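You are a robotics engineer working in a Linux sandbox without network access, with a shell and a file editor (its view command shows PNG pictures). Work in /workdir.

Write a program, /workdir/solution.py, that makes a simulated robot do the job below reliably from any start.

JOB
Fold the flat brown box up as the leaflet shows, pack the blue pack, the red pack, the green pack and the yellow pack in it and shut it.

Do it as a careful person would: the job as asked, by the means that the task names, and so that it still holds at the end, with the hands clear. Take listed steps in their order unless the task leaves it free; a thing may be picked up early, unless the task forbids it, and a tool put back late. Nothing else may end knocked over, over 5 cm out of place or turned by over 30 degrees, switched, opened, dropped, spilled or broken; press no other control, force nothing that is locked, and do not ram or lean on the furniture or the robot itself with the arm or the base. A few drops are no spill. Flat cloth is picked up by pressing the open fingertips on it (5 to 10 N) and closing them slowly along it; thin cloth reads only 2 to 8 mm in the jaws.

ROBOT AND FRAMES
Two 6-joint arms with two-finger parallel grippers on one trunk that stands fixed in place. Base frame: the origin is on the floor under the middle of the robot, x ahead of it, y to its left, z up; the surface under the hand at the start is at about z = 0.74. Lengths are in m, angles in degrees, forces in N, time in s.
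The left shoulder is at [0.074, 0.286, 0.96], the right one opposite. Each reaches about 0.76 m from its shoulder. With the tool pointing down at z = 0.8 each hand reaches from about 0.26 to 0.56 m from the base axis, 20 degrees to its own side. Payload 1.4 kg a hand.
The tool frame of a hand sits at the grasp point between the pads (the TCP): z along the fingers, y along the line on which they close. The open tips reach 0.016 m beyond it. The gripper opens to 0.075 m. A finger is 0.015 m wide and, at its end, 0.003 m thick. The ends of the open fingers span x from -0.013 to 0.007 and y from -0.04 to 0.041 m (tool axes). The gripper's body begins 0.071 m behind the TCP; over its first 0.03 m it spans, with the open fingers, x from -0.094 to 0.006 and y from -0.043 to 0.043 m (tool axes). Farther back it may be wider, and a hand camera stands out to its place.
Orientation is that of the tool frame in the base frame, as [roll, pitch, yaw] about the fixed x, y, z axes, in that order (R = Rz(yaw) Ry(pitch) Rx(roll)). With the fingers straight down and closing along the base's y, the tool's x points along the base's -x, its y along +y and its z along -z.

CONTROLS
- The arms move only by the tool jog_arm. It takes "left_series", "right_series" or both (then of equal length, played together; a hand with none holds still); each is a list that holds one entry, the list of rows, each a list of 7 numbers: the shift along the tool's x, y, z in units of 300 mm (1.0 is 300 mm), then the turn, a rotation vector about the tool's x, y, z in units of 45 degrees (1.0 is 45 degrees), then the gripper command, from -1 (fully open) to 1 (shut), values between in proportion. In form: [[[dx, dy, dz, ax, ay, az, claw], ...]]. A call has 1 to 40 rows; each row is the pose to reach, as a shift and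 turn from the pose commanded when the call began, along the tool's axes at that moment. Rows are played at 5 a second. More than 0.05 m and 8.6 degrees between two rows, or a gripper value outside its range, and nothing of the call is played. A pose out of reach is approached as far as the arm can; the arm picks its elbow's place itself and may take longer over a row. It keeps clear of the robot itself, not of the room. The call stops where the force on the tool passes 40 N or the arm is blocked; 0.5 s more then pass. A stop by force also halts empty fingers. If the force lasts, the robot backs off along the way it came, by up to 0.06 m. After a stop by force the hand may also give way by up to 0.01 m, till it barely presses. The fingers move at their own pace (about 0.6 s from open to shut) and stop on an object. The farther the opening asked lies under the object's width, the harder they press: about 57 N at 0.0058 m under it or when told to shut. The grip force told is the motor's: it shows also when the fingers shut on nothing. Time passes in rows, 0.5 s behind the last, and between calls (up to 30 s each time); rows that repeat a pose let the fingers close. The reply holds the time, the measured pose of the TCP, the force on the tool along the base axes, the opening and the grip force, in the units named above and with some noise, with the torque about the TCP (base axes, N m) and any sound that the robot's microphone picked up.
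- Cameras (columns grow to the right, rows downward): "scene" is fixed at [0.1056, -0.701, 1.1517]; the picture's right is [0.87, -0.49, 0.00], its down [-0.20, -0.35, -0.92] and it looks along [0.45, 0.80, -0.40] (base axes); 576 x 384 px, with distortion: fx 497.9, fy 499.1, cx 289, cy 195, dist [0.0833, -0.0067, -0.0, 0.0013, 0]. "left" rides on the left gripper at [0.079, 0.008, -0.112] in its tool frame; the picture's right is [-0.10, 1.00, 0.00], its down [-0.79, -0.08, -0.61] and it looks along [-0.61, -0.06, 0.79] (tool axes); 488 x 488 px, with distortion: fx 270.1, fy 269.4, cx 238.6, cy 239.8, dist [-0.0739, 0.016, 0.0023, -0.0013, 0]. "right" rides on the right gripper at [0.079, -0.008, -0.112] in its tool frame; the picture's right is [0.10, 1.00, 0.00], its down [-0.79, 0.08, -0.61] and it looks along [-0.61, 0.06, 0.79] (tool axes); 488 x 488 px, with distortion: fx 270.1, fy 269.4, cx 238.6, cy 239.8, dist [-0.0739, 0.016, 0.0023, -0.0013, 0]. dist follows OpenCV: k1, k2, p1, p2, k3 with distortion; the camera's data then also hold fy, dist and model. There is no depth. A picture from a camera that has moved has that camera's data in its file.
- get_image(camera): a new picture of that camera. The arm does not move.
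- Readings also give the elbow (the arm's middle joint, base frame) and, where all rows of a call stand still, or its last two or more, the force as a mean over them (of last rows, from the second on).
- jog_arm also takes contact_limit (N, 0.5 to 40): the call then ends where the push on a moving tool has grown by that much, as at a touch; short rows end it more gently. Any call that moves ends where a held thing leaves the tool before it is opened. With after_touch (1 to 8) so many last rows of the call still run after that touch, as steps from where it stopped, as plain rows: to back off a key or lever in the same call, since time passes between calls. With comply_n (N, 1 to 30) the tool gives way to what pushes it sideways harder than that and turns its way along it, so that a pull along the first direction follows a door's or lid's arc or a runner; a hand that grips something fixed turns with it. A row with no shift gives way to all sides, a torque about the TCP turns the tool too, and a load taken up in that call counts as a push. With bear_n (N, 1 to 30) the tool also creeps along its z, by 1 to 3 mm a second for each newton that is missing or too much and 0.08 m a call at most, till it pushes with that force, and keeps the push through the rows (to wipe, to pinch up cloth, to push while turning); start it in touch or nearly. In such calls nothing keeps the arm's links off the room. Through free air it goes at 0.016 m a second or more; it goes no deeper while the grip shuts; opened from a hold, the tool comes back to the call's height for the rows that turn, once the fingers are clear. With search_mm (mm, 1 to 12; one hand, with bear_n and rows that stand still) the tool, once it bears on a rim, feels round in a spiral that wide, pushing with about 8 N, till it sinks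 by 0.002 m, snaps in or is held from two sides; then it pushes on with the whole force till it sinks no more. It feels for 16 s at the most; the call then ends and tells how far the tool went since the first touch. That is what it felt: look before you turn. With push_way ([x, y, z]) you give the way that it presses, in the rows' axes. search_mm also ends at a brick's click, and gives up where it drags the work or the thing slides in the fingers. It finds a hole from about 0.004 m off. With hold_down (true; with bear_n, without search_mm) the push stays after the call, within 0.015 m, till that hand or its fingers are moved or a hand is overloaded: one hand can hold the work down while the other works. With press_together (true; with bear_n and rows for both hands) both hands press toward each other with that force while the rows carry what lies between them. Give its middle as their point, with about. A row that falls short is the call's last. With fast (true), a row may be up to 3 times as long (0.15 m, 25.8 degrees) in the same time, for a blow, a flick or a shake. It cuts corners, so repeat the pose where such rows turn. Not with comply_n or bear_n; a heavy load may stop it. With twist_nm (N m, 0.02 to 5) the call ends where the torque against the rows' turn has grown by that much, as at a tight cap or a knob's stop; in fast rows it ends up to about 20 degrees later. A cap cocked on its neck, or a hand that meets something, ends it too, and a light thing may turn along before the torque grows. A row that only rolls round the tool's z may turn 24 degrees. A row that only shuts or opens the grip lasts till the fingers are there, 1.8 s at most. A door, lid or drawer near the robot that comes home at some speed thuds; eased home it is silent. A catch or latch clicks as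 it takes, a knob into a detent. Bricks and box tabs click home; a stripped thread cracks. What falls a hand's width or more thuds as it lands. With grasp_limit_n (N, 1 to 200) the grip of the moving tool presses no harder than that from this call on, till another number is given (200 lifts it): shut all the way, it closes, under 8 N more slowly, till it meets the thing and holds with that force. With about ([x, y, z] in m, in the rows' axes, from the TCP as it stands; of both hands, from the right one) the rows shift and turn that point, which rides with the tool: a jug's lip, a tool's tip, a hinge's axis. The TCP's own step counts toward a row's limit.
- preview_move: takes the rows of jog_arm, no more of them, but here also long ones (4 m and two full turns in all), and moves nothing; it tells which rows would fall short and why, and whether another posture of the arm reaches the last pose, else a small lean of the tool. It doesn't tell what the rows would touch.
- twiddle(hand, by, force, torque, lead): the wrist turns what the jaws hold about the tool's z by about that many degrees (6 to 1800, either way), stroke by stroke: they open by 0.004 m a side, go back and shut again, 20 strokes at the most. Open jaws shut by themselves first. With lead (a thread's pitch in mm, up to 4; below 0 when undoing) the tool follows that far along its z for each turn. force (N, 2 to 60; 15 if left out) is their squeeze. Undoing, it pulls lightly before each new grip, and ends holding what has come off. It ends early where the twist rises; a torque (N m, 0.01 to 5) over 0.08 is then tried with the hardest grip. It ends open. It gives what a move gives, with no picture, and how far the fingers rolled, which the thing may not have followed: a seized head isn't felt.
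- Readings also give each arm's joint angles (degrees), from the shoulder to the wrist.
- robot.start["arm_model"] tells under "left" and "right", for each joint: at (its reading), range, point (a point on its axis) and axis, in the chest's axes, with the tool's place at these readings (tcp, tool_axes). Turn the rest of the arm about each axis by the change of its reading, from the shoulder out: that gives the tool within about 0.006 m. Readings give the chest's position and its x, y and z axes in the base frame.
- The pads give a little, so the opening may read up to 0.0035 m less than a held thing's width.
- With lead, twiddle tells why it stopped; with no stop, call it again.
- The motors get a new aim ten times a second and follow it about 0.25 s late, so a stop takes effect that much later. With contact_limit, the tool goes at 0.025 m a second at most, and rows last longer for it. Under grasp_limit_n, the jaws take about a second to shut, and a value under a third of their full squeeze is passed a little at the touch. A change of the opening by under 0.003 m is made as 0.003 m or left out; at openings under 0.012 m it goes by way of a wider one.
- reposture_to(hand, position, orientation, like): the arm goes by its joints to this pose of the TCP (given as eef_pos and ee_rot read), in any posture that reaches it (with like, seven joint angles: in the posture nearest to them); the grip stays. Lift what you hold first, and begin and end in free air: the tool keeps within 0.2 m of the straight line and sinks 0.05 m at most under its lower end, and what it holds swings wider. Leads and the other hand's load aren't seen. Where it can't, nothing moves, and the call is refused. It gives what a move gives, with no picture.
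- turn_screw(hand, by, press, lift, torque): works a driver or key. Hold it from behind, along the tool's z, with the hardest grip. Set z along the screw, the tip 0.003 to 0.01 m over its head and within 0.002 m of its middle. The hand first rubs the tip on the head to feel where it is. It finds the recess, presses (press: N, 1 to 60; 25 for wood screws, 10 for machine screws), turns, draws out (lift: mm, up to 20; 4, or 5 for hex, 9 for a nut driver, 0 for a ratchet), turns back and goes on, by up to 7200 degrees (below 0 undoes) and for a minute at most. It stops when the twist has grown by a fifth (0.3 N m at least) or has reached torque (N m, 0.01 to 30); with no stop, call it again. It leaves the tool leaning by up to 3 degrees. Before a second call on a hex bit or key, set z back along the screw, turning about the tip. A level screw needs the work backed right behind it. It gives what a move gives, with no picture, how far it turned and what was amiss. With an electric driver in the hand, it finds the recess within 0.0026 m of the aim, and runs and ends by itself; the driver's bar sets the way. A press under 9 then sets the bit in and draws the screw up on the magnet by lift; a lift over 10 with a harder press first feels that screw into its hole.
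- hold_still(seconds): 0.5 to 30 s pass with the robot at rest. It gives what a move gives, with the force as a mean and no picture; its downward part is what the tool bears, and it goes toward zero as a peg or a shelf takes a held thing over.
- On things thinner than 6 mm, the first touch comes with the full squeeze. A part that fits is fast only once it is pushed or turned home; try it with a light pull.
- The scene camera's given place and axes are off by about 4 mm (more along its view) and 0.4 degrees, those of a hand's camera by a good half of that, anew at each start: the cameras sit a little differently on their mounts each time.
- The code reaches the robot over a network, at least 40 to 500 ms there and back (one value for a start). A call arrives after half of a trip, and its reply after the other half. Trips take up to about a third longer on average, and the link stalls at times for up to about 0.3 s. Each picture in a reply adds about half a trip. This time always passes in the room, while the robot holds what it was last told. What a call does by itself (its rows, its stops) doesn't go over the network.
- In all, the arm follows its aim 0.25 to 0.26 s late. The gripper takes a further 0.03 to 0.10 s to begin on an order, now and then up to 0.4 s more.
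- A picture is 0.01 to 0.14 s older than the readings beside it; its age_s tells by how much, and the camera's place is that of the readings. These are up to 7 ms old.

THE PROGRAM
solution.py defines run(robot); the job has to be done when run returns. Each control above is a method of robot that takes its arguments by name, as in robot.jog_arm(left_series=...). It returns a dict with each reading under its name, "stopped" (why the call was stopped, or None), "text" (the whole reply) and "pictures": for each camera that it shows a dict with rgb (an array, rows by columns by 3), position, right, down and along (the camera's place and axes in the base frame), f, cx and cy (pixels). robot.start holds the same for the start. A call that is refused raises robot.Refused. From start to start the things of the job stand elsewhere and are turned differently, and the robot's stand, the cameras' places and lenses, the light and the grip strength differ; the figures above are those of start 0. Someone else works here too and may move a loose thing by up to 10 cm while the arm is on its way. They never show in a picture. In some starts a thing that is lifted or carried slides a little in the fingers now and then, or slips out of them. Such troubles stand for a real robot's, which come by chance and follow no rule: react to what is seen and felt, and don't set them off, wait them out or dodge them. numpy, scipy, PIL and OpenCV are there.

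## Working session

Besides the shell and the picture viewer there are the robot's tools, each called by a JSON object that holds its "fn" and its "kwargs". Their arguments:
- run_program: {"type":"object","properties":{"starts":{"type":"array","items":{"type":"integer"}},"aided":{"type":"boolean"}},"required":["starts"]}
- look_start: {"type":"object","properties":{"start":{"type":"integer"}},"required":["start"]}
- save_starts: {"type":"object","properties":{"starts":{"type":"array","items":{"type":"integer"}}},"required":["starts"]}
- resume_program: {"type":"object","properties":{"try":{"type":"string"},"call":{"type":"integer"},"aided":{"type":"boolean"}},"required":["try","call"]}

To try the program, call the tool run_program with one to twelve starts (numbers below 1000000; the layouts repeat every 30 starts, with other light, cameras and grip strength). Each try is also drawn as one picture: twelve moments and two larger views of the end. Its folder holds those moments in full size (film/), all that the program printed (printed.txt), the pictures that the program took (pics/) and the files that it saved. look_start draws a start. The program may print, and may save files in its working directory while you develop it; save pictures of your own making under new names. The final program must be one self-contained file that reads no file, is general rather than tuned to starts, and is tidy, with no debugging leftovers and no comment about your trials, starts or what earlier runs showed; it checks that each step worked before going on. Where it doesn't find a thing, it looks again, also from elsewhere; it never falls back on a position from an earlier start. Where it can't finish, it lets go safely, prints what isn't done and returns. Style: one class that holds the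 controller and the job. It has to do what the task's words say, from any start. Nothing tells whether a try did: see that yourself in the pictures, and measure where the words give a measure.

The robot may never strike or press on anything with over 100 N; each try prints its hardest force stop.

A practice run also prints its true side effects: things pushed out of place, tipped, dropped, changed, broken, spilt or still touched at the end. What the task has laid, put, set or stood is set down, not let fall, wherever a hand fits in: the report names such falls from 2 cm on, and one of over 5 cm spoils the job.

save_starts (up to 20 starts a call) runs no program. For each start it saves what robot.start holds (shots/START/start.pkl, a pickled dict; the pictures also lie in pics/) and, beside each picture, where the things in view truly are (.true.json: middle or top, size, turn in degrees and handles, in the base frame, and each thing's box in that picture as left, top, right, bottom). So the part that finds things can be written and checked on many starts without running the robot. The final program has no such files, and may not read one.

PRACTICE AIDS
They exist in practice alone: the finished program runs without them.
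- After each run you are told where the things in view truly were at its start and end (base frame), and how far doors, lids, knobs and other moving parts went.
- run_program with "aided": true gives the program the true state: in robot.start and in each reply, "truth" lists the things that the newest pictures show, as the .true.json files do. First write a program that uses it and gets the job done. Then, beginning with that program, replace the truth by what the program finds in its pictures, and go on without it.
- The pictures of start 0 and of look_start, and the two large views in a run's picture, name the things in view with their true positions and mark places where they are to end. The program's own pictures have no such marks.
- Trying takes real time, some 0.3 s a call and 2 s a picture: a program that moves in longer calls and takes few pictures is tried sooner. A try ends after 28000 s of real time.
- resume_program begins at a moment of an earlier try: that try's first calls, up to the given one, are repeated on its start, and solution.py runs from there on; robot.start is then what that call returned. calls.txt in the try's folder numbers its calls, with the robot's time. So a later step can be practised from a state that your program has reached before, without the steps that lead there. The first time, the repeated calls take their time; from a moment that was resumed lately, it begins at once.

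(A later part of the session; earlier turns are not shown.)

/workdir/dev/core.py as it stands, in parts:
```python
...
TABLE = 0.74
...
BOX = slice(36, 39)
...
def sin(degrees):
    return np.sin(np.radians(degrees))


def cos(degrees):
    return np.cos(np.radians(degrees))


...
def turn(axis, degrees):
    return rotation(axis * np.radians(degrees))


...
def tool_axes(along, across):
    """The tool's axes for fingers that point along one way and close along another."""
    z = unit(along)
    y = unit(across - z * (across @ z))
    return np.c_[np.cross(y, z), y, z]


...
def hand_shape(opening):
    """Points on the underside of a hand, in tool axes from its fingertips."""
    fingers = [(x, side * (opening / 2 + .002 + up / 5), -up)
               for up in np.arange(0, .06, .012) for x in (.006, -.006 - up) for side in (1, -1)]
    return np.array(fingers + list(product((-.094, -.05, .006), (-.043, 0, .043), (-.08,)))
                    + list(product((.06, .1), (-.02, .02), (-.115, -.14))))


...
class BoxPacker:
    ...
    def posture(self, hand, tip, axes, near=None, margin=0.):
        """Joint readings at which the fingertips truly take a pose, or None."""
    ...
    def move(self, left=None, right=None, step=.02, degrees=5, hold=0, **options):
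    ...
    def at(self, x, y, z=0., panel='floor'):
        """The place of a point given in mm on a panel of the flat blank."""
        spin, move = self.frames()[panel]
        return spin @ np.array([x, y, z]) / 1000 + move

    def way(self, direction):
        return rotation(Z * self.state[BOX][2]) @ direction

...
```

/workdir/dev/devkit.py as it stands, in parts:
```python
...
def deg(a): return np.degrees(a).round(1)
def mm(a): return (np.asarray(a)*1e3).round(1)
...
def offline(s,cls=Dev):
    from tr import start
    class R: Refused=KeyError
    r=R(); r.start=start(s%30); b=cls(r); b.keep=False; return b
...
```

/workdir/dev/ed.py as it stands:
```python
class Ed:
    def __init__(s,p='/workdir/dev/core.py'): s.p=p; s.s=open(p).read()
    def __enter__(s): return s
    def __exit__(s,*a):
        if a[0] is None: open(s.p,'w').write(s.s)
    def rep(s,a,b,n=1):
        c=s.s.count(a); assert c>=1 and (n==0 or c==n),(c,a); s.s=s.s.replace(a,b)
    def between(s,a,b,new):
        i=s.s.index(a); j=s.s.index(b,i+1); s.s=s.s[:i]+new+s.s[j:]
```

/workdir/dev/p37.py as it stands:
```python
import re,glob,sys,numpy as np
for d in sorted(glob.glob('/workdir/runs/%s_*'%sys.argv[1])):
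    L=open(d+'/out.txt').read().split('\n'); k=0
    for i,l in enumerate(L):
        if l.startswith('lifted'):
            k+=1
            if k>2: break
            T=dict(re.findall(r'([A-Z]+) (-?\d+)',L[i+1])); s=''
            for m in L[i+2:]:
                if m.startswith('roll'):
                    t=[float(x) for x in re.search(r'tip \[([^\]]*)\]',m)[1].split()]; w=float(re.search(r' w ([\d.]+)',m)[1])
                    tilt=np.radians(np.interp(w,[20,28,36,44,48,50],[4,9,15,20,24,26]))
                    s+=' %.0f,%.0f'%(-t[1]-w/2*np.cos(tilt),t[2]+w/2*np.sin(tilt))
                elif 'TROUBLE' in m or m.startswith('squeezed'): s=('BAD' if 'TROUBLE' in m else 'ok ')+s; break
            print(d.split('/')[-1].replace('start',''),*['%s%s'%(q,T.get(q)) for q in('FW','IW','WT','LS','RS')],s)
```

```bash
cd /workdir; ./t 090_start4 'pinned' 50 130 '^ est|refined'; python3 dev/p37.py 090
```

```text
pinned 334 l tip [-19.2 23.9 1.3] err [-7.2 -1.1 -5.7] F [-3. 2. 24.] w 39.7 N 0.1
 337 true 0.429 0.187 0 LFE 76 IW 54 WT 10 FW 49 LS 76 LBE 88 RFE 80 RS 82 RBE 86
lifted 340 r tip [-53.3 -63.9 57.9] err [-2.3 -2.8 -6. ] F [1. -1. -1.] w 53.4 N 7.6
 341 true 0.430 0.187 0 LFE 84 IW 61 WT 8 FW 73 LS 73 LBE 88 RFE 85 RS 79 RBE 86
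roll 6 342 r tip [-52.7 -68.6 45.5] err [-1.7 -10.2 -5.5] F [-0. -5. 8.] w 46.4 N 31.7
roll 4 343 r tip [-52.3 -64.3 44.9] err [-1.3 2.3 3.7] F [-0. -2. 6.] w 45.8 N 50.0
roll 5 344 r tip [-52.3 -61.2 43.6] err [-1.3 4.2 9.5] F [-1. -2. 9.] w 45.8 N 49.3
roll 8 345 r tip [-52.3 -62.5 42.8] err [-1.3 3.8 8.7] F [-1. 1. 14.] w 45.8 N 49.1
roll 11 346 r tip [-53.7 -64.3 41.2] err [-2.7 3. 7.2] F [1. 1. 14.] w 45.8 N 48.9
roll 13 347 r tip [-53.9 -65.5 38. ] err [-2.9 -0.2 9.3] F [-2. -1. 18.] w 45.4 N 48.2
roll 15 348 r tip [-54.9 -68. 35.8] err [-3.9 -1.7 7. ] F [-1. 1. 20.] w 45.4 N 48.4
roll 15 349 r tip [-55. -67.5 36.1] err [-4. -0.2 7.4] F [-0. 2. 18.] w 45.4 N 48.3
roll 15 350 r tip [-53.3 -66.6 35.8] err [-2.3 2.4 12.5] F [-3. -1. 21.] w 45.4 N 48.6
roll 15 351 r tip [-54.6 -68.1 33.8] err [-3.6 1.9 10.5] F [-2. 2. 22.] w 45.8 N 49.4
roll 15 352 r tip [-54.4 -67.5 34.6] err [-3.4 3.4 11.3] F [-1. 2. 19.] w 45.8 N 48.9
squeezed 353 r tip [-50.4 -65.4 36.6] err [0.6 6.1 17.6] F [-3. -3. 11.] w 45.8 N 49.0
 354 true 0.430 0.187 0 LFE 103 IW 108 WT 13 FW 71 LS 92 LBE 88 RFE 88 RS 88 RBE 86
 TROUBLE 354 the two walls are not in the fingers
 361 true 0.430 0.187 0 LFE 77 IW 64 WT 7 FW 53 LS 76 LBE 88 RFE 82 RS 82 RBE 86
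gripped 366 l tip [-97.9 0.1 17.5] err [0. 0. 0.] F [0. -1. 4.] w 2.2 N 31.3
slid 367 l tip [-98.2 0. 19.8] err [0. 0. 0.] F [-1. 0. -1.] w 2.2 N 31.6
 370 true 0.429 0.186 -1 LFE 77 IW 64 WT 7 FW 51 LS 76 LBE 88 RFE 81 RS 82 RBE 86
MARK 370 before roll t 821.9
pinned 372 l tip [-20.1 23.9 0.9] err [-8.1 -1.1 -6.1] F [-2. 1. 26.] w 39.7 N 0.1
 375 true 0.429 0.186 -1 LFE 77 IW 64 WT 7 FW 51 LS 76 LBE 88 RFE 81 RS 82 RBE 86
lifted 378 r tip [-51.7 -57. 66.1] err [-0.7 4.1 2.2] F [1. -0. -0.] w 54.4 N 0.9
 379 true 0.430 0.186 -1 LFE 88 IW 60 WT 7 FW 84 LS 73 LBE 88 RFE 88 RS 80 RBE 86
roll 6 380 r tip [-53.8 -54.8 53.9] err [-2.8 3.5 2.9] F [-2. -3. 7.] w 39.0 N 0.0
roll 7 381 r tip [-53.7 -56.5 46.7] err [-2.7 10.1 5.6] F [-1. -1. 8.] w 46.7 N 1.6
roll 9 382 r tip [-54.2 -60.3 40.2] err [-3.2 7.3 -0.9] F [1. 3. 6.] w 46.7 N 2.6
roll 8 383 r tip [-54.6 -63.9 22.8] err [-3.6 1.5 -11.3] F [0. 2. 5.] w 38.1 N 2.8
roll 5 384 r tip [-54.1 -61.1 25.5] err [-3.1 4.2 -3.2] F [-0. 0. 3.] w 29.1 N 1.5
roll 4 386 r tip [-52.3 -63.3 25.2] err [-1.3 5.7 1.9] F [-1. 0. 3.] w 20.5 N 2.5
squeezed 387 r tip [-53.2 -67.3 23.1] err [-2.2 4.2 4.1] F [-2. -1. 6.] w 8.6 N 36.3
 388 true 0.430 0.186 -1 LFE 90 IW 123 WT 55 FW 91 LS 87 LBE 88 RFE 90 RS 88 RBE 86
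MARK 388 squeezed t 859.9
chosen 8 55 390 l tip [68.3 59.7 105.9] err [-3.2 -0.8 0.7] F [-3. -0. -1.] w 40.0 N 0.0
 392 true 0.429 0.186 0 LFE 90 IW 121 WT 58 FW 91 LS 88 LBE 88 RFE 90 RS 88 RBE 86
press 393 l tip [51.9 -71.6 45.8] err [-3.1 1.4 -5.2] F [-1. -0. 20.] w 17.9 N 0.1
eased 395 r tip [-58.2 -71.4 5.6] err [-6.5 -0.3 -13.4] F [1. 1. 9.] w 8.6 N 33.8
press 19 396 l tip [51.1 -69.7 43.1] err [-3.9 3.3 -8. ] F [-1. -1. 22.] w 17.9 N 0.0
press 22 397 l tip [49.7 -69.5 41.5] err [-5.3 3.5 -9.5] F [-1. -0. 24.] w 17.9 N 0.1
press 25 398 l tip [49.1 -69.2 40.1] err [-5.9 3.8 -10.9] F [-2. -0. 26.] w 17.9 N 0.0
press 28 399 l tip [48. -68.1 36.1] err [-6.9 4.8 -14.9] F [-1. -0. 29.] w 17.9 N 0.1
press 31 400 l tip [47.7 -68.4 35.5] err [-7.3 4.6 -15.5] F [-1. -0. 31.] w 17.9 N 0.1
 call 402 None ['heard: click, click']
press 405 l tip [50.3 -75.7 43.8] err [-4.7 -0.2 -7.2] F [0. 0. 18.] w 17.9 N 0.0
eased 407 r tip [-60.7 -72.1 1.6] err [-3.2 -0.5 -2.7] F [0. 0. 8.] w 9.0 N 29.2
press 19 408 l tip [50.2 -75.3 43.1] err [-4.8 0.2 -7.9] F [-1. 0. 21.] w 17.9 N 0.1
 417 true 0.427 0.182 2 LFE 90 IW 101 WT 78 FW 90 LS 89 LBE 88 RFE 90 RS 89 RBE 86
090_4 FW73 IW61 WT8 LS73 RS79 ok  47,54 43,53 40,52 41,51 43,50 44,46 47,44 46,44 45,44 47,42 46,43
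090_4 FW84 IW60 WT7 LS73 RS80 ok  36,60 35,56 39,49 46,28 47,28 53,26
```

```bash
cd /workdir/dev; cat > /tmp/e.py <<'EOF'
from ed import Ed
with Ed() as e:
    e.rep("""                self.move(**{hand: [waypoint(-54, 86, 38, .072, 4), waypoint(-31, 84, 48, .054, 3.5)]}, step=.006, hold=2)
""","""                self.move(**{hand: [waypoint(-56, 87, 40, .072, 4.5), waypoint(-33, 87, 54, .058, 4.5)]},
                          step=.006, hold=2)
""")
EOF
PYTHONPATH=/workdir/dev python3 /tmp/e.py; cat > p40.py <<'EOF'
from devkit import *
b=offline(4); b.state[BOX]=.43,.19,0
def waypoint(out, up, tilt, width):
    outward = b.way(-Y); across = cos(tilt) * outward - sin(tilt) * Z
    axes = turn(across, np.interp(tilt, (10, 40), (28, 20))) @ tool_axes(-sin(tilt) * outward - cos(tilt) * Z, -across)
    p=b.at(-51, -74 - out, up) + across * width / 2
    return deg(b.posture('right',p,axes)), mm((p+hand_shape(width)@axes.T)[20:,2].min()-TABLE)
print(waypoint(-33,87,54,.058),waypoint(-56,87,40,.072))
EOF
python3 p40.py; cd ..;  ./mk2 '' '' 'top|lifted|squeezed|over|folded|entered|dragged|patted' ''
```

```text
(array([ 43.3,  41.9, 114.4, -30.7,  71.4,  63.2]), np.float64(71.7)) (array([ 47.4,  41.1, 101.5,  -5.9,  81. ,  58.3]), np.float64(92.2))
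```

{"fn": "run_program", "kwargs": {"starts": [32,35,45,46,50,55,57,58,59,34], "aided": true}}

```text
start 32: the program ran to its end; ended at 1147 s after 551 calls; force stops 1, the hardest at 40 N; side effects: none; picture: runs/091_start32/film.png
truly, at the start (base frame, m): flat brown box middle [0.476, 0.093, 0.741], turned -10.0 degrees; blue pack middle [0.39, -0.184, 0.755], turned -106.0 degrees; flat brown box inside top [0.476, 0.094, 0.743], turned -10.0 degrees; red pack middle [0.357, -0.336, 0.754], turned -83.0 degrees; green pack middle [0.598, -0.235, 0.75], turned -100.0 degrees; yellow pack middle [0.592, -0.311, 0.749], turned -106.0 degrees; flat brown box left front ear middle [0.342, 0.015, 0.741], turned to -0.0 degrees (shut 90.0, open 0.0); flat brown box left side middle [0.359, 0.113, 0.741], turned to 0.0 degrees (shut 90.0, open 0.0); flat brown box left back ear middle [0.375, 0.207, 0.741], turned to 0.0 degrees (shut 90.0, open 0.0); flat brown box inner wall middle [0.451, -0.053, 0.741], turned to 0.0 degrees (shut 90.0, open 0.0); flat brown box front wall middle [0.46, -0.003, 0.741], turned to -0.0 degrees (shut 90.0, open 0.0); flat brown box wall top middle [0.455, -0.028, 0.741], turned to -0.0 degrees (shut 90.0, open 0.0); flat brown box back wall middle [0.492, 0.188, 0.741], turned to -0.0 degrees (shut 90.0, open 0.0); flat brown box left lid wing middle [0.401, 0.299, 0.741], turned to 0.0 degrees (shut 90.0, open 0.0); flat brown box right front ear middle [0.577, -0.025, 0.741], turned to -0.0 degrees (shut 90.0, open 0.0); flat brown box lid middle [0.508, 0.278, 0.741], turned to 0.0 degrees (shut 90.0, open 0.0)
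truly, at the end (base frame, m): flat brown box inside top [0.425, 0.18, 0.743], turned -2.0 degrees; flat brown box left back ear middle [0.357, 0.252, 0.764], turned to 89.4 degrees (shut 90.0, open 0.0); flat brown box back wall middle [0.428, 0.253, 0.764], turned to 87.4 degrees (shut 90.0, open 0.0); flat brown box left lid wing middle [0.337, 0.187, 0.766], turned to 100.9 degrees (shut 90.0, open 0.0); flat brown box left side middle [0.329, 0.182, 0.764], turned to 89.7 degrees (shut 90.0, open 0.0); flat brown box lid middle [0.426, 0.185, 0.783], turned to 95.2 degrees (shut 90.0, open 0.0); flat brown box wall top middle [0.423, 0.107, 0.787], turned to 77.6 degrees (shut 90.0, open 0.0); flat brown box right side middle [0.522, 0.175, 0.764], turned to 89.7 degrees (shut 90.0, open 0.0); flat brown box inner wall middle [0.423, 0.111, 0.766], turned to 101.3 degrees (shut 90.0, open 0.0); flat brown box front wall middle [0.423, 0.104, 0.764], turned to 89.5 degrees (shut 90.0, open 0.0)
truly, parts that move: flat brown box left front ear turns from 90 (shut) to 0 (open) degrees: -0 at the start, -27.8 to 136 on the way, 89.6 at the end; flat brown box left side turns from 90 (shut) to 0 (open) degrees: 0 at the start, 0 to 148.3 on the way, 89.7 at the end; flat brown box left back ear turns from 90 (shut) to 0 (open) degrees: 0 at the start, -28 to 155.5 on the way, 89.4 at the end; flat brown box inner wall turns from 90 (shut) to 0 (open) degrees: 0 at the start, 0 to 124.7 on the way, 101.3 at the end; flat brown box front wall turns from 90 (shut) to 0 (open) degrees: -0 at the start, -0.1 to 92.7 on the way, 89.5 at the end; flat brown box wall top turns from 90 (shut) to 0 (open) degrees: -0 at the start, -0 to 79.5 on the way, 77.6 at the end; flat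 brown box back wall turns from 90 (shut) to 0 (open) degrees: -0 at the start, -0.1 to 90.6 on the way, 87.4 at the end; flat brown box left lid wing turns from 90 (shut) to 0 (open) degrees: 0 at the start, 0 to 172 on the way, 100.9 at the end

start 35: the program ran to its end; ended at 1104 s after 513 calls; force stops 0; side effects: none; picture: runs/091_start35/film.png
truly, at the start (base frame, m): flat brown box middle [0.481, 0.143, 0.741], turned 23.0 degrees; blue pack middle [0.4, -0.157, 0.755], turned -110.0 degrees; flat brown box inside top [0.48, 0.144, 0.743], turned 23.0 degrees; red pack middle [0.479, -0.236, 0.754], turned -108.0 degrees; green pack middle [0.584, -0.097, 0.75], turned 63.0 degrees; yellow pack middle [0.575, -0.164, 0.749], turned -110.0 degrees; flat brown box left side middle [0.371, 0.096, 0.741], turned to 0.0 degrees (shut 90.0, open 0.0); flat brown box left front ear middle [0.41, 0.005, 0.741], turned to -0.0 degrees (shut 90.0, open 0.0); flat brown box left back ear middle [0.333, 0.185, 0.741], turned to 0.0 degrees (shut 90.0, open 0.0); flat brown box left lid wing middle [0.305, 0.276, 0.741], turned to 0.0 degrees (shut 90.0, open 0.0); flat brown box front wall middle [0.519, 0.054, 0.741], turned to -0.0 degrees (shut 90.0, open 0.0); flat brown box back wall middle [0.443, 0.232, 0.741], turned to -0.0 degrees (shut 90.0, open 0.0); flat brown box wall top middle [0.529, 0.03, 0.741], turned to -0.0 degrees (shut 90.0, open 0.0); flat brown box inner wall middle [0.539, 0.007, 0.741], turned to 0.0 degrees (shut 90.0, open 0.0); flat brown box lid middle [0.407, 0.316, 0.741], turned to -0.0 degrees (shut 90.0, open 0.0); flat brown box right side middle [0.59, 0.19, 0.741], turned to 0.0 degrees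 (shut 90.0, open 0.0)
truly, at the end (base frame, m): flat brown box left back ear middle [0.364, 0.252, 0.764], turned to 89.4 degrees (shut 90.0, open 0.0); flat brown box back wall middle [0.436, 0.254, 0.764], turned to 87.4 degrees (shut 90.0, open 0.0); flat brown box left lid wing middle [0.345, 0.186, 0.766], turned to 100.7 degrees (shut 90.0, open 0.0); flat brown box left side middle [0.337, 0.182, 0.764], turned to 89.7 degrees (shut 90.0, open 0.0); flat brown box lid middle [0.434, 0.186, 0.783], turned to 95.1 degrees (shut 90.0, open 0.0); flat brown box wall top middle [0.432, 0.108, 0.787], turned to 77.6 degrees (shut 90.0, open 0.0); flat brown box right side middle [0.53, 0.177, 0.764], turned to 89.7 degrees (shut 90.0, open 0.0); flat brown box inner wall middle [0.432, 0.112, 0.766], turned to 101.3 degrees (shut 90.0, open 0.0); flat brown box front wall middle [0.432, 0.105, 0.764], turned to 89.5 degrees (shut 90.0, open 0.0)
truly, parts that move: flat brown box left side turns from 90 (shut) to 0 (open) degrees: 0 at the start, 0 to 150 on the way, 89.7 at the end; flat brown box left front ear turns from 90 (shut) to 0 (open) degrees: -0 at the start, -32.6 to 144.8 on the way, 89.6 at the end; flat brown box left back ear turns from 90 (shut) to 0 (open) degrees: 0 at the start, -33.1 to 155.2 on the way, 89.4 at the end; flat brown box left lid wing turns from 90 (shut) to 0 (open) degrees: 0 at the start, 0 to 172 on the way, 100.7 at the end; flat brown box front wall turns from 90 (shut) to 0 (open) degrees: -0 at the start, -0.1 to 91.8 on the way, 89.5 at the end; flat brown box back wall turns from 90 (shut) to 0 (open) degrees: -0 at the start, -0.1 to 90.6 on the way, 87.4 at the end; flat brown box wall top turns from 90 (shut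) to 0 (open) degrees: -0 at the start, -0 to 79.5 on the way, 77.6 at the end; flat brown box inner wall turns from 90 (shut) to 0 (open) degrees: 0 at the start, 0 to 123.3 on the way, 101.3 at the end

start 45: the program ran to its end; ended at 355 s after 231 calls; force stops 1, the hardest at 40 N; side effects: none; picture: runs/091_start45/film.png
truly, at the start (base frame, m): flat brown box middle [0.418, 0.19, 0.741], turned 30.0 degrees; blue pack middle [0.526, -0.249, 0.755], turned 129.0 degrees; flat brown box inside top [0.418, 0.192, 0.743], turned 30.0 degrees; red pack middle [0.485, -0.134, 0.754], turned 3.0 degrees; green pack middle [0.481, -0.062, 0.75], turned 47.0 degrees; yellow pack middle [0.334, -0.028, 0.749], turned 82.0 degrees; flat brown box left side middle [0.315, 0.131, 0.741], turned to 0.0 degrees (shut 90.0, open 0.0); flat brown box left back ear middle [0.267, 0.215, 0.741], turned to 0.0 degrees (shut 90.0, open 0.0); flat brown box left front ear middle [0.364, 0.045, 0.741], turned to -0.0 degrees (shut 90.0, open 0.0); flat brown box back wall middle [0.37, 0.274, 0.741], turned to -0.0 degrees (shut 90.0, open 0.0); flat brown box front wall middle [0.466, 0.106, 0.741], turned to -0.0 degrees (shut 90.0, open 0.0); flat brown box left lid wing middle [0.229, 0.302, 0.741], turned to 0.0 degrees (shut 90.0, open 0.0); flat brown box wall top middle [0.479, 0.083, 0.741], turned to -0.0 degrees (shut 90.0, open 0.0); flat brown box inner wall middle [0.492, 0.061, 0.741], turned to 0.0 degrees (shut 90.0, open 0.0); flat brown box lid middle [0.325, 0.354, 0.741], turned to 0.0 degrees (shut 90.0, open 0.0); flat brown box right side middle [0.522, 0.249, 0.741], turned to 0.0 degrees (shut 90.0, open 0.0)
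truly, at the end (base frame, m): flat brown box middle [0.328, 0.299, 0.742], turned -5.0 degrees; blue pack middle [0.526, -0.249, 0.755], turned 129.0 degrees; flat brown box inside top [0.328, 0.3, 0.743], turned -5.0 degrees; red pack middle [0.485, -0.134, 0.754], turned 3.0 degrees; green pack middle [0.481, -0.062, 0.75], turned 47.0 degrees; yellow pack middle [0.334, -0.028, 0.749], turned 82.0 degrees; flat brown box left back ear middle [0.235, 0.403, 0.763], turned to -6.3 degrees (shut 90.0, open 0.0); flat brown box back wall middle [0.336, 0.395, 0.742], turned to 0.0 degrees (shut 90.0, open 0.0); flat brown box right back ear middle [0.438, 0.385, 0.763], turned to -6.5 degrees (shut 90.0, open 0.0); flat brown box left side middle [0.229, 0.307, 0.764], turned to 83.2 degrees (shut 90.0, open 0.0); flat brown box lid middle [0.344, 0.486, 0.742], turned to -0.0 degrees (shut 90.0, open 0.0); flat brown box right side middle [0.426, 0.29, 0.764], turned to 83.9 degrees (shut 90.0, open 0.0); flat brown box left lid wing middle [0.236, 0.499, 0.742], turned to 0.0 degrees (shut 90.0, open 0.0); flat brown box right lid wing middle [0.453, 0.48, 0.742], turned to 0.0 degrees (shut 90.0, open 0.0); flat brown box lid flap middle [0.352, 0.573, 0.742], turned to 0.0 degrees (shut 90.0, open 0.0); flat brown box left front ear middle [0.217, 0.209, 0.763], turned to -6.1 degrees (shut 90.0, open 0.0)
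truly, parts that move: flat brown box left side turns from 90 (shut) to 0 (open) degrees: 0 at the start, 0 to 146.6 on the way, 83.2 at the end; flat brown box left back ear turns from 90 (shut) to 0 (open) degrees: 0 at the start, -23.1 to 0 on the way, -6.3 at the end; flat brown box left front ear turns from 90 (shut) to 0 (open) degrees: -0 at the start, -22.8 to -0 on the way, -6.1 at the end; flat brown box back wall turns from 90 (shut) to 0 (open) degrees: -0 at the start, -0.1 to 0.9 on the way, 0 at the end; flat brown box front wall turns from 90 (shut) to 0 (open) degrees: -0 at the start, -0 to 0.3 on the way, 0.1 at the end; flat brown box left lid wing turns from 90 (shut) to 0 (open) degrees: 0 at the start, 0 to 0 on the way, 0 at the end; flat brown box wall top turns from 90 (shut) to 0 (open) degrees: -0 at the start, -0 to -0 on the way, -0 at the end; flat brown box inner wall turns from 90 (shut) to 0 (open) degrees: 0 at the start, 0 to 0 on the way, -0 at the end

start 46: the program ran to its end; ended at 1149 s after 553 calls; force stops 0; side effects: none; picture: runs/091_start46/film.png
truly, at the start (base frame, m): flat brown box middle [0.441, 0.141, 0.741], turned 46.0 degrees; blue pack middle [0.528, -0.105, 0.755], turned -129.0 degrees; flat brown box inside top [0.44, 0.143, 0.743], turned 46.0 degrees; red pack middle [0.363, -0.172, 0.754], turned -55.0 degrees; green pack middle [0.485, -0.229, 0.75], turned 30.0 degrees; yellow pack middle [0.636, -0.246, 0.749], turned -26.0 degrees; flat brown box left back ear middle [0.289, 0.123, 0.741], turned to 0.0 degrees (shut 90.0, open 0.0); flat brown box left side middle [0.358, 0.056, 0.741], turned to 0.0 degrees (shut 90.0, open 0.0); flat brown box left lid wing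 middle [0.228, 0.196, 0.741], turned to 0.0 degrees (shut 90.0, open 0.0); flat brown box back wall middle [0.371, 0.209, 0.741], turned to -0.0 degrees (shut 90.0, open 0.0); flat brown box left front ear middle [0.429, -0.013, 0.741], turned to -0.0 degrees (shut 90.0, open 0.0); flat brown box lid middle [0.306, 0.273, 0.741], turned to -0.0 degrees (shut 90.0, open 0.0); flat brown box front wall middle [0.51, 0.074, 0.741], turned to -0.0 degrees (shut 90.0, open 0.0); flat brown box lid flap middle [0.243, 0.333, 0.741], turned to 0.0 degrees (shut 90.0, open 0.0); flat brown box wall top middle [0.529, 0.056, 0.741], turned to -0.0 degrees (shut 90.0, open 0.0); flat brown box inner wall middle [0.547, 0.038, 0.741], turned to 0.0 degrees (shut 90.0, open 0.0)
truly, at the end (base frame, m): flat brown box inside top [0.424, 0.185, 0.743], turned -1.0 degrees; flat brown box left back ear middle [0.354, 0.255, 0.764], turned to 89.4 degrees (shut 90.0, open 0.0); flat brown box back wall middle [0.425, 0.258, 0.764], turned to 87.4 degrees (shut 90.0, open 0.0); flat brown box left lid wing middle [0.335, 0.189, 0.766], turned to 100.4 degrees (shut 90.0, open 0.0); flat brown box lid middle [0.424, 0.19, 0.783], turned to 95.2 degrees (shut 90.0, open 0.0); flat brown box left side middle [0.328, 0.184, 0.764], turned to 90.3 degrees (shut 90.0, open 0.0); flat brown box wall top middle [0.423, 0.112, 0.787], turned to 81.6 degrees (shut 90.0, open 0.0); flat brown box right side middle [0.521, 0.182, 0.764], turned to 89.7 degrees (shut 90.0, open 0.0); flat brown box inner wall middle [0.423, 0.116, 0.765], turned to 97.3 degrees (shut 90.0, open 0.0); flat brown box front wall middle [0.423, 0.109, 0.764], turned to 89.4 degrees (shut 90.0, open 0.0)
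truly, parts that move: flat brown box left back ear turns from 90 (shut) to 0 (open) degrees: 0 at the start, -38.9 to 155.7 on the way, 89.4 at the end; flat brown box left side turns from 90 (shut) to 0 (open) degrees: 0 at the start, 0 to 151.6 on the way, 90.3 at the end; flat brown box left lid wing turns from 90 (shut) to 0 (open) degrees: 0 at the start, 0 to 172 on the way, 100.4 at the end; flat brown box back wall turns from 90 (shut) to 0 (open) degrees: -0 at the start, -0.1 to 90.6 on the way, 87.4 at the end; flat brown box left front ear turns from 90 (shut) to 0 (open) degrees: -0 at the start, -38.4 to 138.3 on the way, 89.6 at the end; flat brown box lid turns from 90 (shut) to 0 (open) degrees: -0 at the start, -0.1 to 95.3 on the way, 95.2 at the end; flat brown box front wall turns from 90 (shut) to 0 (open) degrees: -0 at the start, -0.1 to 91 on the way, 89.4 at the end; flat brown box lid flap turns from 90 (shut) to 0 (open) degrees: 0 at the start, 0 to 125.4 on the way, 84.5 at the end

start 50: the program ran to its end; ended at 1040 s after 501 calls; force stops 4, the hardest at 58 N; side effects: none; picture: runs/091_start50/film.png
truly, at the start (base frame, m): flat brown box middle [0.465, 0.172, 0.741], turned -16.0 degrees; blue pack middle [0.659, -0.071, 0.755], turned -72.0 degrees; flat brown box inside top [0.465, 0.174, 0.743], turned -16.0 degrees; red pack middle [0.442, -0.049, 0.754], turned -20.0 degrees; green pack middle [0.506, -0.128, 0.75], turned -161.0 degrees; yellow pack middle [0.456, -0.197, 0.749], turned -112.0 degrees; flat brown box left front ear middle [0.323, 0.109, 0.741], turned to -0.0 degrees (shut 90.0, open 0.0); flat brown box left side middle [0.35, 0.205, 0.741], turned to 0.0 degrees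 (shut 90.0, open 0.0); flat brown box front wall middle [0.438, 0.079, 0.741], turned to -0.0 degrees (shut 90.0, open 0.0); flat brown box wall top middle [0.431, 0.054, 0.741], turned to -0.0 degrees (shut 90.0, open 0.0); flat brown box inner wall middle [0.424, 0.03, 0.741], turned to 0.0 degrees (shut 90.0, open 0.0); flat brown box left back ear middle [0.377, 0.297, 0.741], turned to 0.0 degrees (shut 90.0, open 0.0); flat brown box back wall middle [0.492, 0.265, 0.741], turned to -0.0 degrees (shut 90.0, open 0.0); flat brown box right front ear middle [0.552, 0.044, 0.741], turned to -0.0 degrees (shut 90.0, open 0.0); flat brown box right side middle [0.58, 0.139, 0.741], turned to 0.0 degrees (shut 90.0, open 0.0); flat brown box left lid wing middle [0.413, 0.386, 0.741], turned to 0.0 degrees (shut 90.0, open 0.0)
truly, at the end (base frame, m): flat brown box middle [0.418, 0.195, 0.741], turned 1.0 degrees; blue pack middle [0.659, -0.071, 0.755], turned -72.0 degrees; flat brown box inside top [0.418, 0.196, 0.743], turned 1.0 degrees; red pack middle [0.43, -0.337, 0.754], turned -19.0 degrees; green pack middle [0.562, -0.249, 0.75], turned -71.0 degrees; yellow pack middle [0.456, -0.197, 0.749], turned -112.0 degrees; flat brown box lid flap middle [0.415, 0.4, 0.88], turned to 67.4 degrees (shut 90.0, open 0.0); flat brown box left lid wing middle [0.327, 0.344, 0.831], turned to 100.9 degrees (shut 90.0, open 0.0); flat brown box lid middle [0.416, 0.354, 0.817], turned to 0.2 degrees (shut 90.0, open 0.0); flat brown box right lid wing middle [0.507, 0.346, 0.832], turned to 91.5 degrees (shut 90.0, open 0.0); flat brown box left back ear middle [0.345, 0.264, 0.765], turned to 91.4 degrees (shut 90.0, open 0.0); flat brown box back wall middle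 [0.417, 0.286, 0.756], turned to 41.2 degrees (shut 90.0, open 0.0); flat brown box left side middle [0.321, 0.193, 0.764], turned to 88.5 degrees (shut 90.0, open 0.0); flat brown box right back ear middle [0.488, 0.267, 0.764], turned to 87.5 degrees (shut 90.0, open 0.0); flat brown box wall top middle [0.419, 0.124, 0.787], turned to 77.9 degrees (shut 90.0, open 0.0); flat brown box left front ear middle [0.35, 0.123, 0.765], turned to 89.9 degrees (shut 90.0, open 0.0)
truly, parts that move: flat brown box left front ear turns from 90 (shut) to 0 (open) degrees: -0 at the start, -26.1 to 138.4 on the way, 89.9 at the end; flat brown box left side turns from 90 (shut) to 0 (open) degrees: 0 at the start, 0 to 147.7 on the way, 88.5 at the end; flat brown box front wall turns from 90 (shut) to 0 (open) degrees: -0 at the start, -0.1 to 91.6 on the way, 89.5 at the end; flat brown box wall top turns from 90 (shut) to 0 (open) degrees: -0 at the start, -0 to 79.7 on the way, 77.9 at the end; flat brown box inner wall turns from 90 (shut) to 0 (open) degrees: 0 at the start, 0 to 122.3 on the way, 100.9 at the end; flat brown box left back ear turns from 90 (shut) to 0 (open) degrees: 0 at the start, -26.5 to 156.2 on the way, 91.4 at the end; flat brown box back wall turns from 90 (shut) to 0 (open) degrees: -0 at the start, -0.1 to 90.6 on the way, 41.2 at the end; flat brown box right front ear turns from 90 (shut) to 0 (open) degrees: -0 at the start, -19.3 to 137.5 on the way, 89.6 at the end

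start 55: the program ran to its end; ended at 1157 s after 501 calls; force stops 0; side effects: none; picture: runs/091_start55/film.png
truly, at the start (base frame, m): flat brown box middle [0.472, 0.164, 0.741], turned -21.0 degrees; blue pack middle [0.363, -0.058, 0.755], turned -115.0 degrees; flat brown box inside top [0.472, 0.166, 0.743], turned -21.0 degrees; red pack middle [0.357, -0.221, 0.754], turned -84.0 degrees; green pack middle [0.446, -0.237, 0.75], turned -105.0 degrees; yellow pack middle [0.589, -0.141, 0.749], turned 142.0 degrees; flat brown box left front ear middle [0.325, 0.115, 0.741], turned to -0.0 degrees (shut 90.0, open 0.0); flat brown box left side middle [0.36, 0.207, 0.741], turned to 0.0 degrees (shut 90.0, open 0.0); flat brown box wall top middle [0.427, 0.05, 0.741], turned to -0.0 degrees (shut 90.0, open 0.0); flat brown box front wall middle [0.437, 0.074, 0.741], turned to -0.0 degrees (shut 90.0, open 0.0); flat brown box inner wall middle [0.418, 0.026, 0.741], turned to 0.0 degrees (shut 90.0, open 0.0); flat brown box left back ear middle [0.395, 0.297, 0.741], turned to 0.0 degrees (shut 90.0, open 0.0); flat brown box right front ear middle [0.547, 0.029, 0.741], turned to -0.0 degrees (shut 90.0, open 0.0); flat brown box back wall middle [0.507, 0.255, 0.741], turned to -0.0 degrees (shut 90.0, open 0.0); flat brown box right side middle [0.583, 0.121, 0.741], turned to 0.0 degrees (shut 90.0, open 0.0); flat brown box left lid wing middle [0.439, 0.382, 0.741], turned to 0.0 degrees (shut 90.0, open 0.0)
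truly, at the end (base frame, m): flat brown box middle [0.429, 0.176, 0.741], turned -1.0 degrees; flat brown box inside top [0.429, 0.178, 0.743], turned -1.0 degrees; flat brown box left back ear middle [0.359, 0.249, 0.764], turned to 89.4 degrees (shut 90.0, open 0.0); flat brown box back wall middle [0.43, 0.251, 0.764], turned to 87.4 degrees (shut 90.0, open 0.0); flat brown box left lid wing middle [0.34, 0.183, 0.766], turned to 101.6 degrees (shut 90.0, open 0.0); flat brown box left side middle [0.332, 0.178, 0.764], turned to 90.5 degrees (shut 90.0, open 0.0); flat brown box lid middle [0.429, 0.183, 0.783], turned to 95.3 degrees (shut 90.0, open 0.0); flat brown box wall top middle [0.427, 0.105, 0.787], turned to 77.9 degrees (shut 90.0, open 0.0); flat brown box right side middle [0.525, 0.174, 0.764], turned to 89.7 degrees (shut 90.0, open 0.0); flat brown box inner wall middle [0.427, 0.109, 0.766], turned to 101.0 degrees (shut 90.0, open 0.0); flat brown box front wall middle [0.427, 0.102, 0.764], turned to 89.5 degrees (shut 90.0, open 0.0)
truly, parts that move: flat brown box left front ear turns from 90 (shut) to 0 (open) degrees: -0 at the start, -30.9 to 141.2 on the way, 89.6 at the end; flat brown box left side turns from 90 (shut) to 0 (open) degrees: 0 at the start, 0 to 149.1 on the way, 90.5 at the end; flat brown box wall top turns from 90 (shut) to 0 (open) degrees: -0 at the start, -0 to 80 on the way, 77.9 at the end; flat brown box front wall turns from 90 (shut) to 0 (open) degrees: -0 at the start, -0.1 to 91.4 on the way, 89.5 at the end; flat brown box inner wall turns from 90 (shut) to 0 (open) degrees: 0 at the start, 0 to 122.7 on the way, 101 at the end; flat brown box left back ear turns from 90 (shut) to 0 (open) degrees: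 0 at the start, -31.4 to 153.9 on the way, 89.4 at the end; flat brown box right front ear turns from 90 (shut) to 0 (open) degrees: -0 at the start, -15.8 to 136.9 on the way, 89.6 at the end; flat brown box back wall turns from 90 (shut) to 0 (open) degrees: -0 at the start, -0.5 to 90.6 on the way, 87.4 at the end

start 57: the program ran to its end; ended at 163 s after 98 calls; force stops 1, the hardest at 44 N; side effects: none; picture: runs/091_start57/film.png
truly, at the start (base frame, m): flat brown box middle [0.514, 0.248, 0.741], turned -11.0 degrees; blue pack middle [0.428, 0.04, 0.755], turned -4.0 degrees; flat brown box inside top [0.514, 0.249, 0.743], turned -11.0 degrees; red pack middle [0.493, -0.21, 0.754], turned 166.0 degrees; green pack middle [0.577, -0.01, 0.75], turned 101.0 degrees; yellow pack middle [0.672, -0.054, 0.749], turned -38.0 degrees; flat brown box left front ear middle [0.377, 0.174, 0.741], turned to -0.0 degrees (shut 90.0, open 0.0); flat brown box left side middle [0.397, 0.271, 0.741], turned to 0.0 degrees (shut 90.0, open 0.0); flat brown box inner wall middle [0.485, 0.103, 0.741], turned to 0.0 degrees (shut 90.0, open 0.0); flat brown box wall top middle [0.489, 0.127, 0.741], turned to -0.0 degrees (shut 90.0, open 0.0); flat brown box front wall middle [0.495, 0.153, 0.741], turned to -0.0 degrees (shut 90.0, open 0.0); flat brown box left back ear middle [0.416, 0.365, 0.741], turned to 0.0 degrees (shut 90.0, open 0.0); flat brown box back wall middle [0.532, 0.343, 0.741], turned to -0.0 degrees (shut 90.0, open 0.0); flat brown box right front ear middle [0.611, 0.127, 0.741], turned to -0.0 degrees (shut 90.0, open 0.0); flat brown box right side middle [0.63, 0.224, 0.741], turned to 0.0 degrees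 (shut 90.0, open 0.0); flat brown box left lid wing middle [0.444, 0.457, 0.741], turned to 0.0 degrees (shut 90.0, open 0.0)
truly, at the end (base frame, m): flat brown box middle [0.583, 0.239, 0.742], turned -8.0 degrees; blue pack middle [0.428, 0.04, 0.755], turned -4.0 degrees; flat brown box inside top [0.583, 0.241, 0.743], turned -8.0 degrees; red pack middle [0.493, -0.21, 0.754], turned 166.0 degrees; green pack middle [0.577, -0.01, 0.75], turned 101.0 degrees; yellow pack middle [0.672, -0.054, 0.749], turned -38.0 degrees; flat brown box left back ear middle [0.495, 0.349, 0.763], turned to -1.1 degrees (shut 90.0, open 0.0); flat brown box left side middle [0.482, 0.254, 0.764], turned to 76.0 degrees (shut 90.0, open 0.0); flat brown box left lid wing middle [0.503, 0.444, 0.742], turned to 0.1 degrees (shut 90.0, open 0.0); flat brown box left front ear middle [0.467, 0.156, 0.763], turned to -1.1 degrees (shut 90.0, open 0.0); flat brown box back wall middle [0.597, 0.335, 0.742], turned to -0.0 degrees (shut 90.0, open 0.0); flat brown box lid middle [0.61, 0.425, 0.742], turned to 0.0 degrees (shut 90.0, open 0.0); flat brown box lid flap middle [0.623, 0.511, 0.742], turned to 0.0 degrees (shut 90.0, open 0.0); flat brown box front wall middle [0.569, 0.143, 0.742], turned to 0.0 degrees (shut 90.0, open 0.0); flat brown box wall top middle [0.565, 0.118, 0.742], turned to -0.0 degrees (shut 90.0, open 0.0)
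truly, parts that move: flat brown box left front ear turns from 90 (shut) to 0 (open) degrees: -0 at the start, -8.1 to -0 on the way, -1.1 at the end; flat brown box left side turns from 90 (shut) to 0 (open) degrees: 0 at the start, 0 to 137.6 on the way, 76 at the end; flat brown box inner wall turns from 90 (shut) to 0 (open) degrees: 0 at the start, 0 to 0 on the way, -0 at the end; flat brown box wall top turns from 90 (shut) to 0 (open) degrees: -0 at the start, -0 to -0 on the way, -0 at the end; flat brown box front wall turns from 90 (shut) to 0 (open) degrees: -0 at the start, -0 to 0.3 on the way, 0 at the end; flat brown box left back ear turns from 90 (shut) to 0 (open) degrees: 0 at the start, -8.4 to 0 on the way, -1.1 at the end; flat brown box back wall turns from 90 (shut) to 0 (open) degrees: -0 at the start, -0 to 0.1 on the way, -0 at the end; flat brown box right front ear turns from 90 (shut) to 0 (open) degrees: -0 at the start, -0 to 0.1 on the way, 0.1 at the end

start 58: the program ran to its end; ended at 1247 s after 506 calls; force stops 0; side effects: none; picture: runs/091_start58/film.png
truly, at the start (base frame, m): flat brown box middle [0.43, 0.207, 0.741], turned 3.0 degrees; blue pack middle [0.318, -0.187, 0.755], turned 106.0 degrees; flat brown box inside top [0.43, 0.209, 0.743], turned 3.0 degrees; red pack middle [0.44, -0.183, 0.754], turned -152.0 degrees; green pack middle [0.305, -0.039, 0.75], turned -111.0 degrees; yellow pack middle [0.603, -0.056, 0.749], turned -155.0 degrees; flat brown box left side middle [0.311, 0.2, 0.741], turned to 0.0 degrees (shut 90.0, open 0.0); flat brown box left front ear middle [0.316, 0.101, 0.741], turned to -0.0 degrees (shut 90.0, open 0.0); flat brown box inner wall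 middle [0.438, 0.059, 0.741], turned to 0.0 degrees (shut 90.0, open 0.0); flat brown box left back ear middle [0.306, 0.296, 0.741], turned to 0.0 degrees (shut 90.0, open 0.0); flat brown box front wall middle [0.435, 0.11, 0.741], turned to -0.0 degrees (shut 90.0, open 0.0); flat brown box wall top middle [0.436, 0.084, 0.741], turned to -0.0 degrees (shut 90.0, open 0.0); flat brown box back wall middle [0.424, 0.303, 0.741], turned to -0.0 degrees (shut 90.0, open 0.0); flat brown box left lid wing middle [0.31, 0.392, 0.741], turned to 0.0 degrees (shut 90.0, open 0.0); flat brown box right side middle [0.549, 0.213, 0.741], turned to 0.0 degrees (shut 90.0, open 0.0); flat brown box right front ear middle [0.554, 0.114, 0.741], turned to -0.0 degrees (shut 90.0, open 0.0)
truly, at the end (base frame, m): flat brown box inside top [0.421, 0.177, 0.743], turned 2.0 degrees; flat brown box left back ear middle [0.348, 0.245, 0.764], turned to 89.4 degrees (shut 90.0, open 0.0); flat brown box back wall middle [0.419, 0.251, 0.764], turned to 87.4 degrees (shut 90.0, open 0.0); flat brown box left lid wing middle [0.332, 0.178, 0.766], turned to 101.6 degrees (shut 90.0, open 0.0); flat brown box lid middle [0.421, 0.183, 0.783], turned to 95.3 degrees (shut 90.0, open 0.0); flat brown box left side middle [0.324, 0.173, 0.764], turned to 89.7 degrees (shut 90.0, open 0.0); flat brown box wall top middle [0.423, 0.105, 0.787], turned to 85.8 degrees (shut 90.0, open 0.0); flat brown box right side middle [0.518, 0.178, 0.764], turned to 89.7 degrees (shut 90.0, open 0.0); flat brown box inner wall middle [0.423, 0.109, 0.765], turned to 93.3 degrees (shut 90.0, open 0.0); flat brown box front wall middle [0.423, 0.101, 0.764], turned to 89.4 degrees (shut 90.0, open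 0.0)
truly, parts that move: flat brown box left side turns from 90 (shut) to 0 (open) degrees: 0 at the start, 0 to 147.2 on the way, 89.7 at the end; flat brown box left front ear turns from 90 (shut) to 0 (open) degrees: -0 at the start, -25.4 to 138 on the way, 89.6 at the end; flat brown box inner wall turns from 90 (shut) to 0 (open) degrees: 0 at the start, 0 to 124.1 on the way, 93.3 at the end; flat brown box left back ear turns from 90 (shut) to 0 (open) degrees: 0 at the start, -25.8 to 154.1 on the way, 89.4 at the end; flat brown box front wall turns from 90 (shut) to 0 (open) degrees: -0 at the start, -0.1 to 91.6 on the way, 89.4 at the end; flat brown box wall top turns from 90 (shut) to 0 (open) degrees: -0 at the start, -0 to 87.8 on the way, 85.8 at the end; flat brown box back wall turns from 90 (shut) to 0 (open) degrees: -0 at the start, -0.2 to 90.6 on the way, 87.4 at the end; flat brown box left lid wing turns from 90 (shut) to 0 (open) degrees: 0 at the start, 0 to 172 on the way, 101.6 at the end

start 59: the program ran to its end; ended at 1080 s after 526 calls; force stops 0; side effects: none; picture: runs/091_start59/film.png
truly, at the start (base frame, m): flat brown box middle [0.453, 0.057, 0.741], turned -30.0 degrees; blue pack middle [0.548, -0.32, 0.755], turned -20.0 degrees; flat brown box inside top [0.454, 0.058, 0.743], turned -30.0 degrees; red pack middle [0.487, -0.215, 0.754], turned 27.0 degrees; green pack middle [0.616, -0.084, 0.75], turned -121.0 degrees; yellow pack middle [0.612, -0.223, 0.749], turned 80.0 degrees; flat brown box left front ear middle [0.3, 0.031, 0.741], turned to -0.0 degrees (shut 90.0, open 0.0); flat brown box left side middle [0.35, 0.117, 0.741], turned to 0.0 degrees (shut 90.0, open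 0.0); flat brown box front wall middle [0.404, -0.027, 0.741], turned to -0.0 degrees (shut 90.0, open 0.0); flat brown box wall top middle [0.391, -0.049, 0.741], turned to -0.0 degrees (shut 90.0, open 0.0); flat brown box inner wall middle [0.378, -0.071, 0.741], turned to 0.0 degrees (shut 90.0, open 0.0); flat brown box left back ear middle [0.399, 0.2, 0.741], turned to 0.0 degrees (shut 90.0, open 0.0); flat brown box right front ear middle [0.505, -0.089, 0.741], turned to -0.0 degrees (shut 90.0, open 0.0); flat brown box back wall middle [0.502, 0.14, 0.741], turned to -0.0 degrees (shut 90.0, open 0.0); flat brown box left lid wing middle [0.456, 0.277, 0.741], turned to 0.0 degrees (shut 90.0, open 0.0); flat brown box right side middle [0.556, -0.004, 0.741], turned to 0.0 degrees (shut 90.0, open 0.0)
truly, at the end (base frame, m): flat brown box middle [0.412, 0.183, 0.741], turned 1.0 degrees; flat brown box inside top [0.412, 0.185, 0.743], turned 1.0 degrees; flat brown box left back ear middle [0.339, 0.252, 0.764], turned to 89.4 degrees (shut 90.0, open 0.0); flat brown box back wall middle [0.41, 0.258, 0.764], turned to 87.4 degrees (shut 90.0, open 0.0); flat brown box lid middle [0.412, 0.19, 0.783], turned to 95.2 degrees (shut 90.0, open 0.0); flat brown box left lid wing middle [0.323, 0.186, 0.766], turned to 100.4 degrees (shut 90.0, open 0.0); flat brown box left side middle [0.315, 0.181, 0.764], turned to 89.7 degrees (shut 90.0, open 0.0); flat brown box wall top middle [0.414, 0.112, 0.787], turned to 77.7 degrees (shut 90.0, open 0.0); flat brown box right side middle [0.508, 0.186, 0.764], turned to 89.7 degrees (shut 90.0, open 0.0); flat brown box inner wall middle [0.413, 0.116, 0.766], turned to 101.2 degrees (shut 90.0, open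 0.0); flat brown box front wall middle [0.414, 0.109, 0.764], turned to 89.5 degrees (shut 90.0, open 0.0)
truly, parts that move: flat brown box left front ear turns from 90 (shut) to 0 (open) degrees: -0 at the start, -33.2 to 138.3 on the way, 89.6 at the end; flat brown box left side turns from 90 (shut) to 0 (open) degrees: 0 at the start, 0 to 150.1 on the way, 89.7 at the end; flat brown box front wall turns from 90 (shut) to 0 (open) degrees: -0 at the start, -0.2 to 91.6 on the way, 89.5 at the end; flat brown box wall top turns from 90 (shut) to 0 (open) degrees: -0 at the start, -0 to 79.6 on the way, 77.7 at the end; flat brown box inner wall turns from 90 (shut) to 0 (open) degrees: 0 at the start, 0 to 124.6 on the way, 101.2 at the end; flat brown box left back ear turns from 90 (shut) to 0 (open) degrees: 0 at the start, -33.7 to 156.6 on the way, 89.4 at the end; flat brown box right front ear turns from 90 (shut) to 0 (open) degrees: -0 at the start, -14.6 to 136.1 on the way, 89.6 at the end; flat brown box back wall turns from 90 (shut) to 0 (open) degrees: -0 at the start, -0.5 to 90.6 on the way, 87.4 at the end

start 34: the program ran to its end; ended at 1154 s after 555 calls; force stops 0; side effects: none; picture: runs/091_start34/film.png
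truly, at the start (base frame, m): flat brown box middle [0.49, 0.014, 0.741], turned 0.0 degrees; blue pack middle [0.513, -0.313, 0.755], turned 86.0 degrees; flat brown box inside top [0.49, 0.016, 0.743], turned 0.0 degrees; red pack middle [0.619, -0.307, 0.754], turned 153.0 degrees; green pack middle [0.665, -0.182, 0.75], turned 29.0 degrees; yellow pack middle [0.378, -0.211, 0.749], turned -117.0 degrees; flat brown box left side middle [0.371, 0.014, 0.741], turned to 0.0 degrees (shut 90.0, open 0.0); flat brown box left back ear middle [0.371, 0.11, 0.741], turned to 0.0 degrees (shut 90.0, open 0.0); flat brown box left front ear middle [0.371, -0.085, 0.741], turned to -0.0 degrees (shut 90.0, open 0.0); flat brown box left lid wing middle [0.38, 0.205, 0.741], turned to 0.0 degrees (shut 90.0, open 0.0); flat brown box inner wall middle [0.49, -0.134, 0.741], turned to 0.0 degrees (shut 90.0, open 0.0); flat brown box back wall middle [0.49, 0.111, 0.741], turned to -0.0 degrees (shut 90.0, open 0.0); flat brown box wall top middle [0.49, -0.109, 0.741], turned to -0.0 degrees (shut 90.0, open 0.0); flat brown box front wall middle [0.49, -0.083, 0.741], turned to -0.0 degrees (shut 90.0, open 0.0); flat brown box lid middle [0.489, 0.202, 0.741], turned to 0.0 degrees (shut 90.0, open 0.0); flat brown box right front ear middle [0.609, -0.085, 0.741], turned to -0.0 degrees (shut 90.0, open 0.0)
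truly, at the end (base frame, m): flat brown box inside top [0.427, 0.185, 0.743], turned -1.0 degrees; flat brown box left back ear middle [0.357, 0.255, 0.764], turned to 89.4 degrees (shut 90.0, open 0.0); flat brown box back wall middle [0.428, 0.258, 0.764], turned to 87.4 degrees (shut 90.0, open 0.0); flat brown box left lid wing middle [0.338, 0.19, 0.766], turned to 101.1 degrees (shut 90.0, open 0.0); flat brown box lid middle [0.427, 0.19, 0.783], turned to 95.3 degrees (shut 90.0, open 0.0); flat brown box left side middle [0.33, 0.185, 0.764], turned to 89.9 degrees (shut 90.0, open 0.0); flat brown box wall top middle [0.425, 0.112, 0.787], turned to 77.9 degrees (shut 90.0, open 0.0); flat brown box right side middle [0.523, 0.181, 0.764], turned to 89.7 degrees (shut 90.0, open 0.0); flat brown box inner wall middle [0.425, 0.116, 0.766], turned to 101.0 degrees (shut 90.0, open 0.0); flat brown box front wall middle [0.425, 0.109, 0.764], turned to 89.5 degrees (shut 90.0, open 0.0)
truly, parts that move: flat brown box left side turns from 90 (shut) to 0 (open) degrees: 0 at the start, 0 to 145.8 on the way, 89.9 at the end; flat brown box left back ear turns from 90 (shut) to 0 (open) degrees: 0 at the start, -21.1 to 152.1 on the way, 89.4 at the end; flat brown box left front ear turns from 90 (shut) to 0 (open) degrees: -0 at the start, -20.8 to 137.1 on the way, 89.6 at the end; flat brown box left lid wing turns from 90 (shut) to 0 (open) degrees: 0 at the start, 0 to 172 on the way, 101.1 at the end; flat brown box inner wall turns from 90 (shut) to 0 (open) degrees: 0 at the start, 0 to 123 on the way, 101 at the end; flat brown box back wall turns from 90 (shut) to 0 (open) degrees: -0 at the start, -0.6 to 90.6 on the way, 87.4 at the end; flat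 brown box wall top turns from 90 (shut) to 0 (open) degrees: -0 at the start, -0 to 79.7 on the way, 77.9 at the end; flat brown box front wall turns from 90 (shut) to 0 (open) degrees: -0 at the start, -0.1 to 91.4 on the way, 89.5 at the end
```

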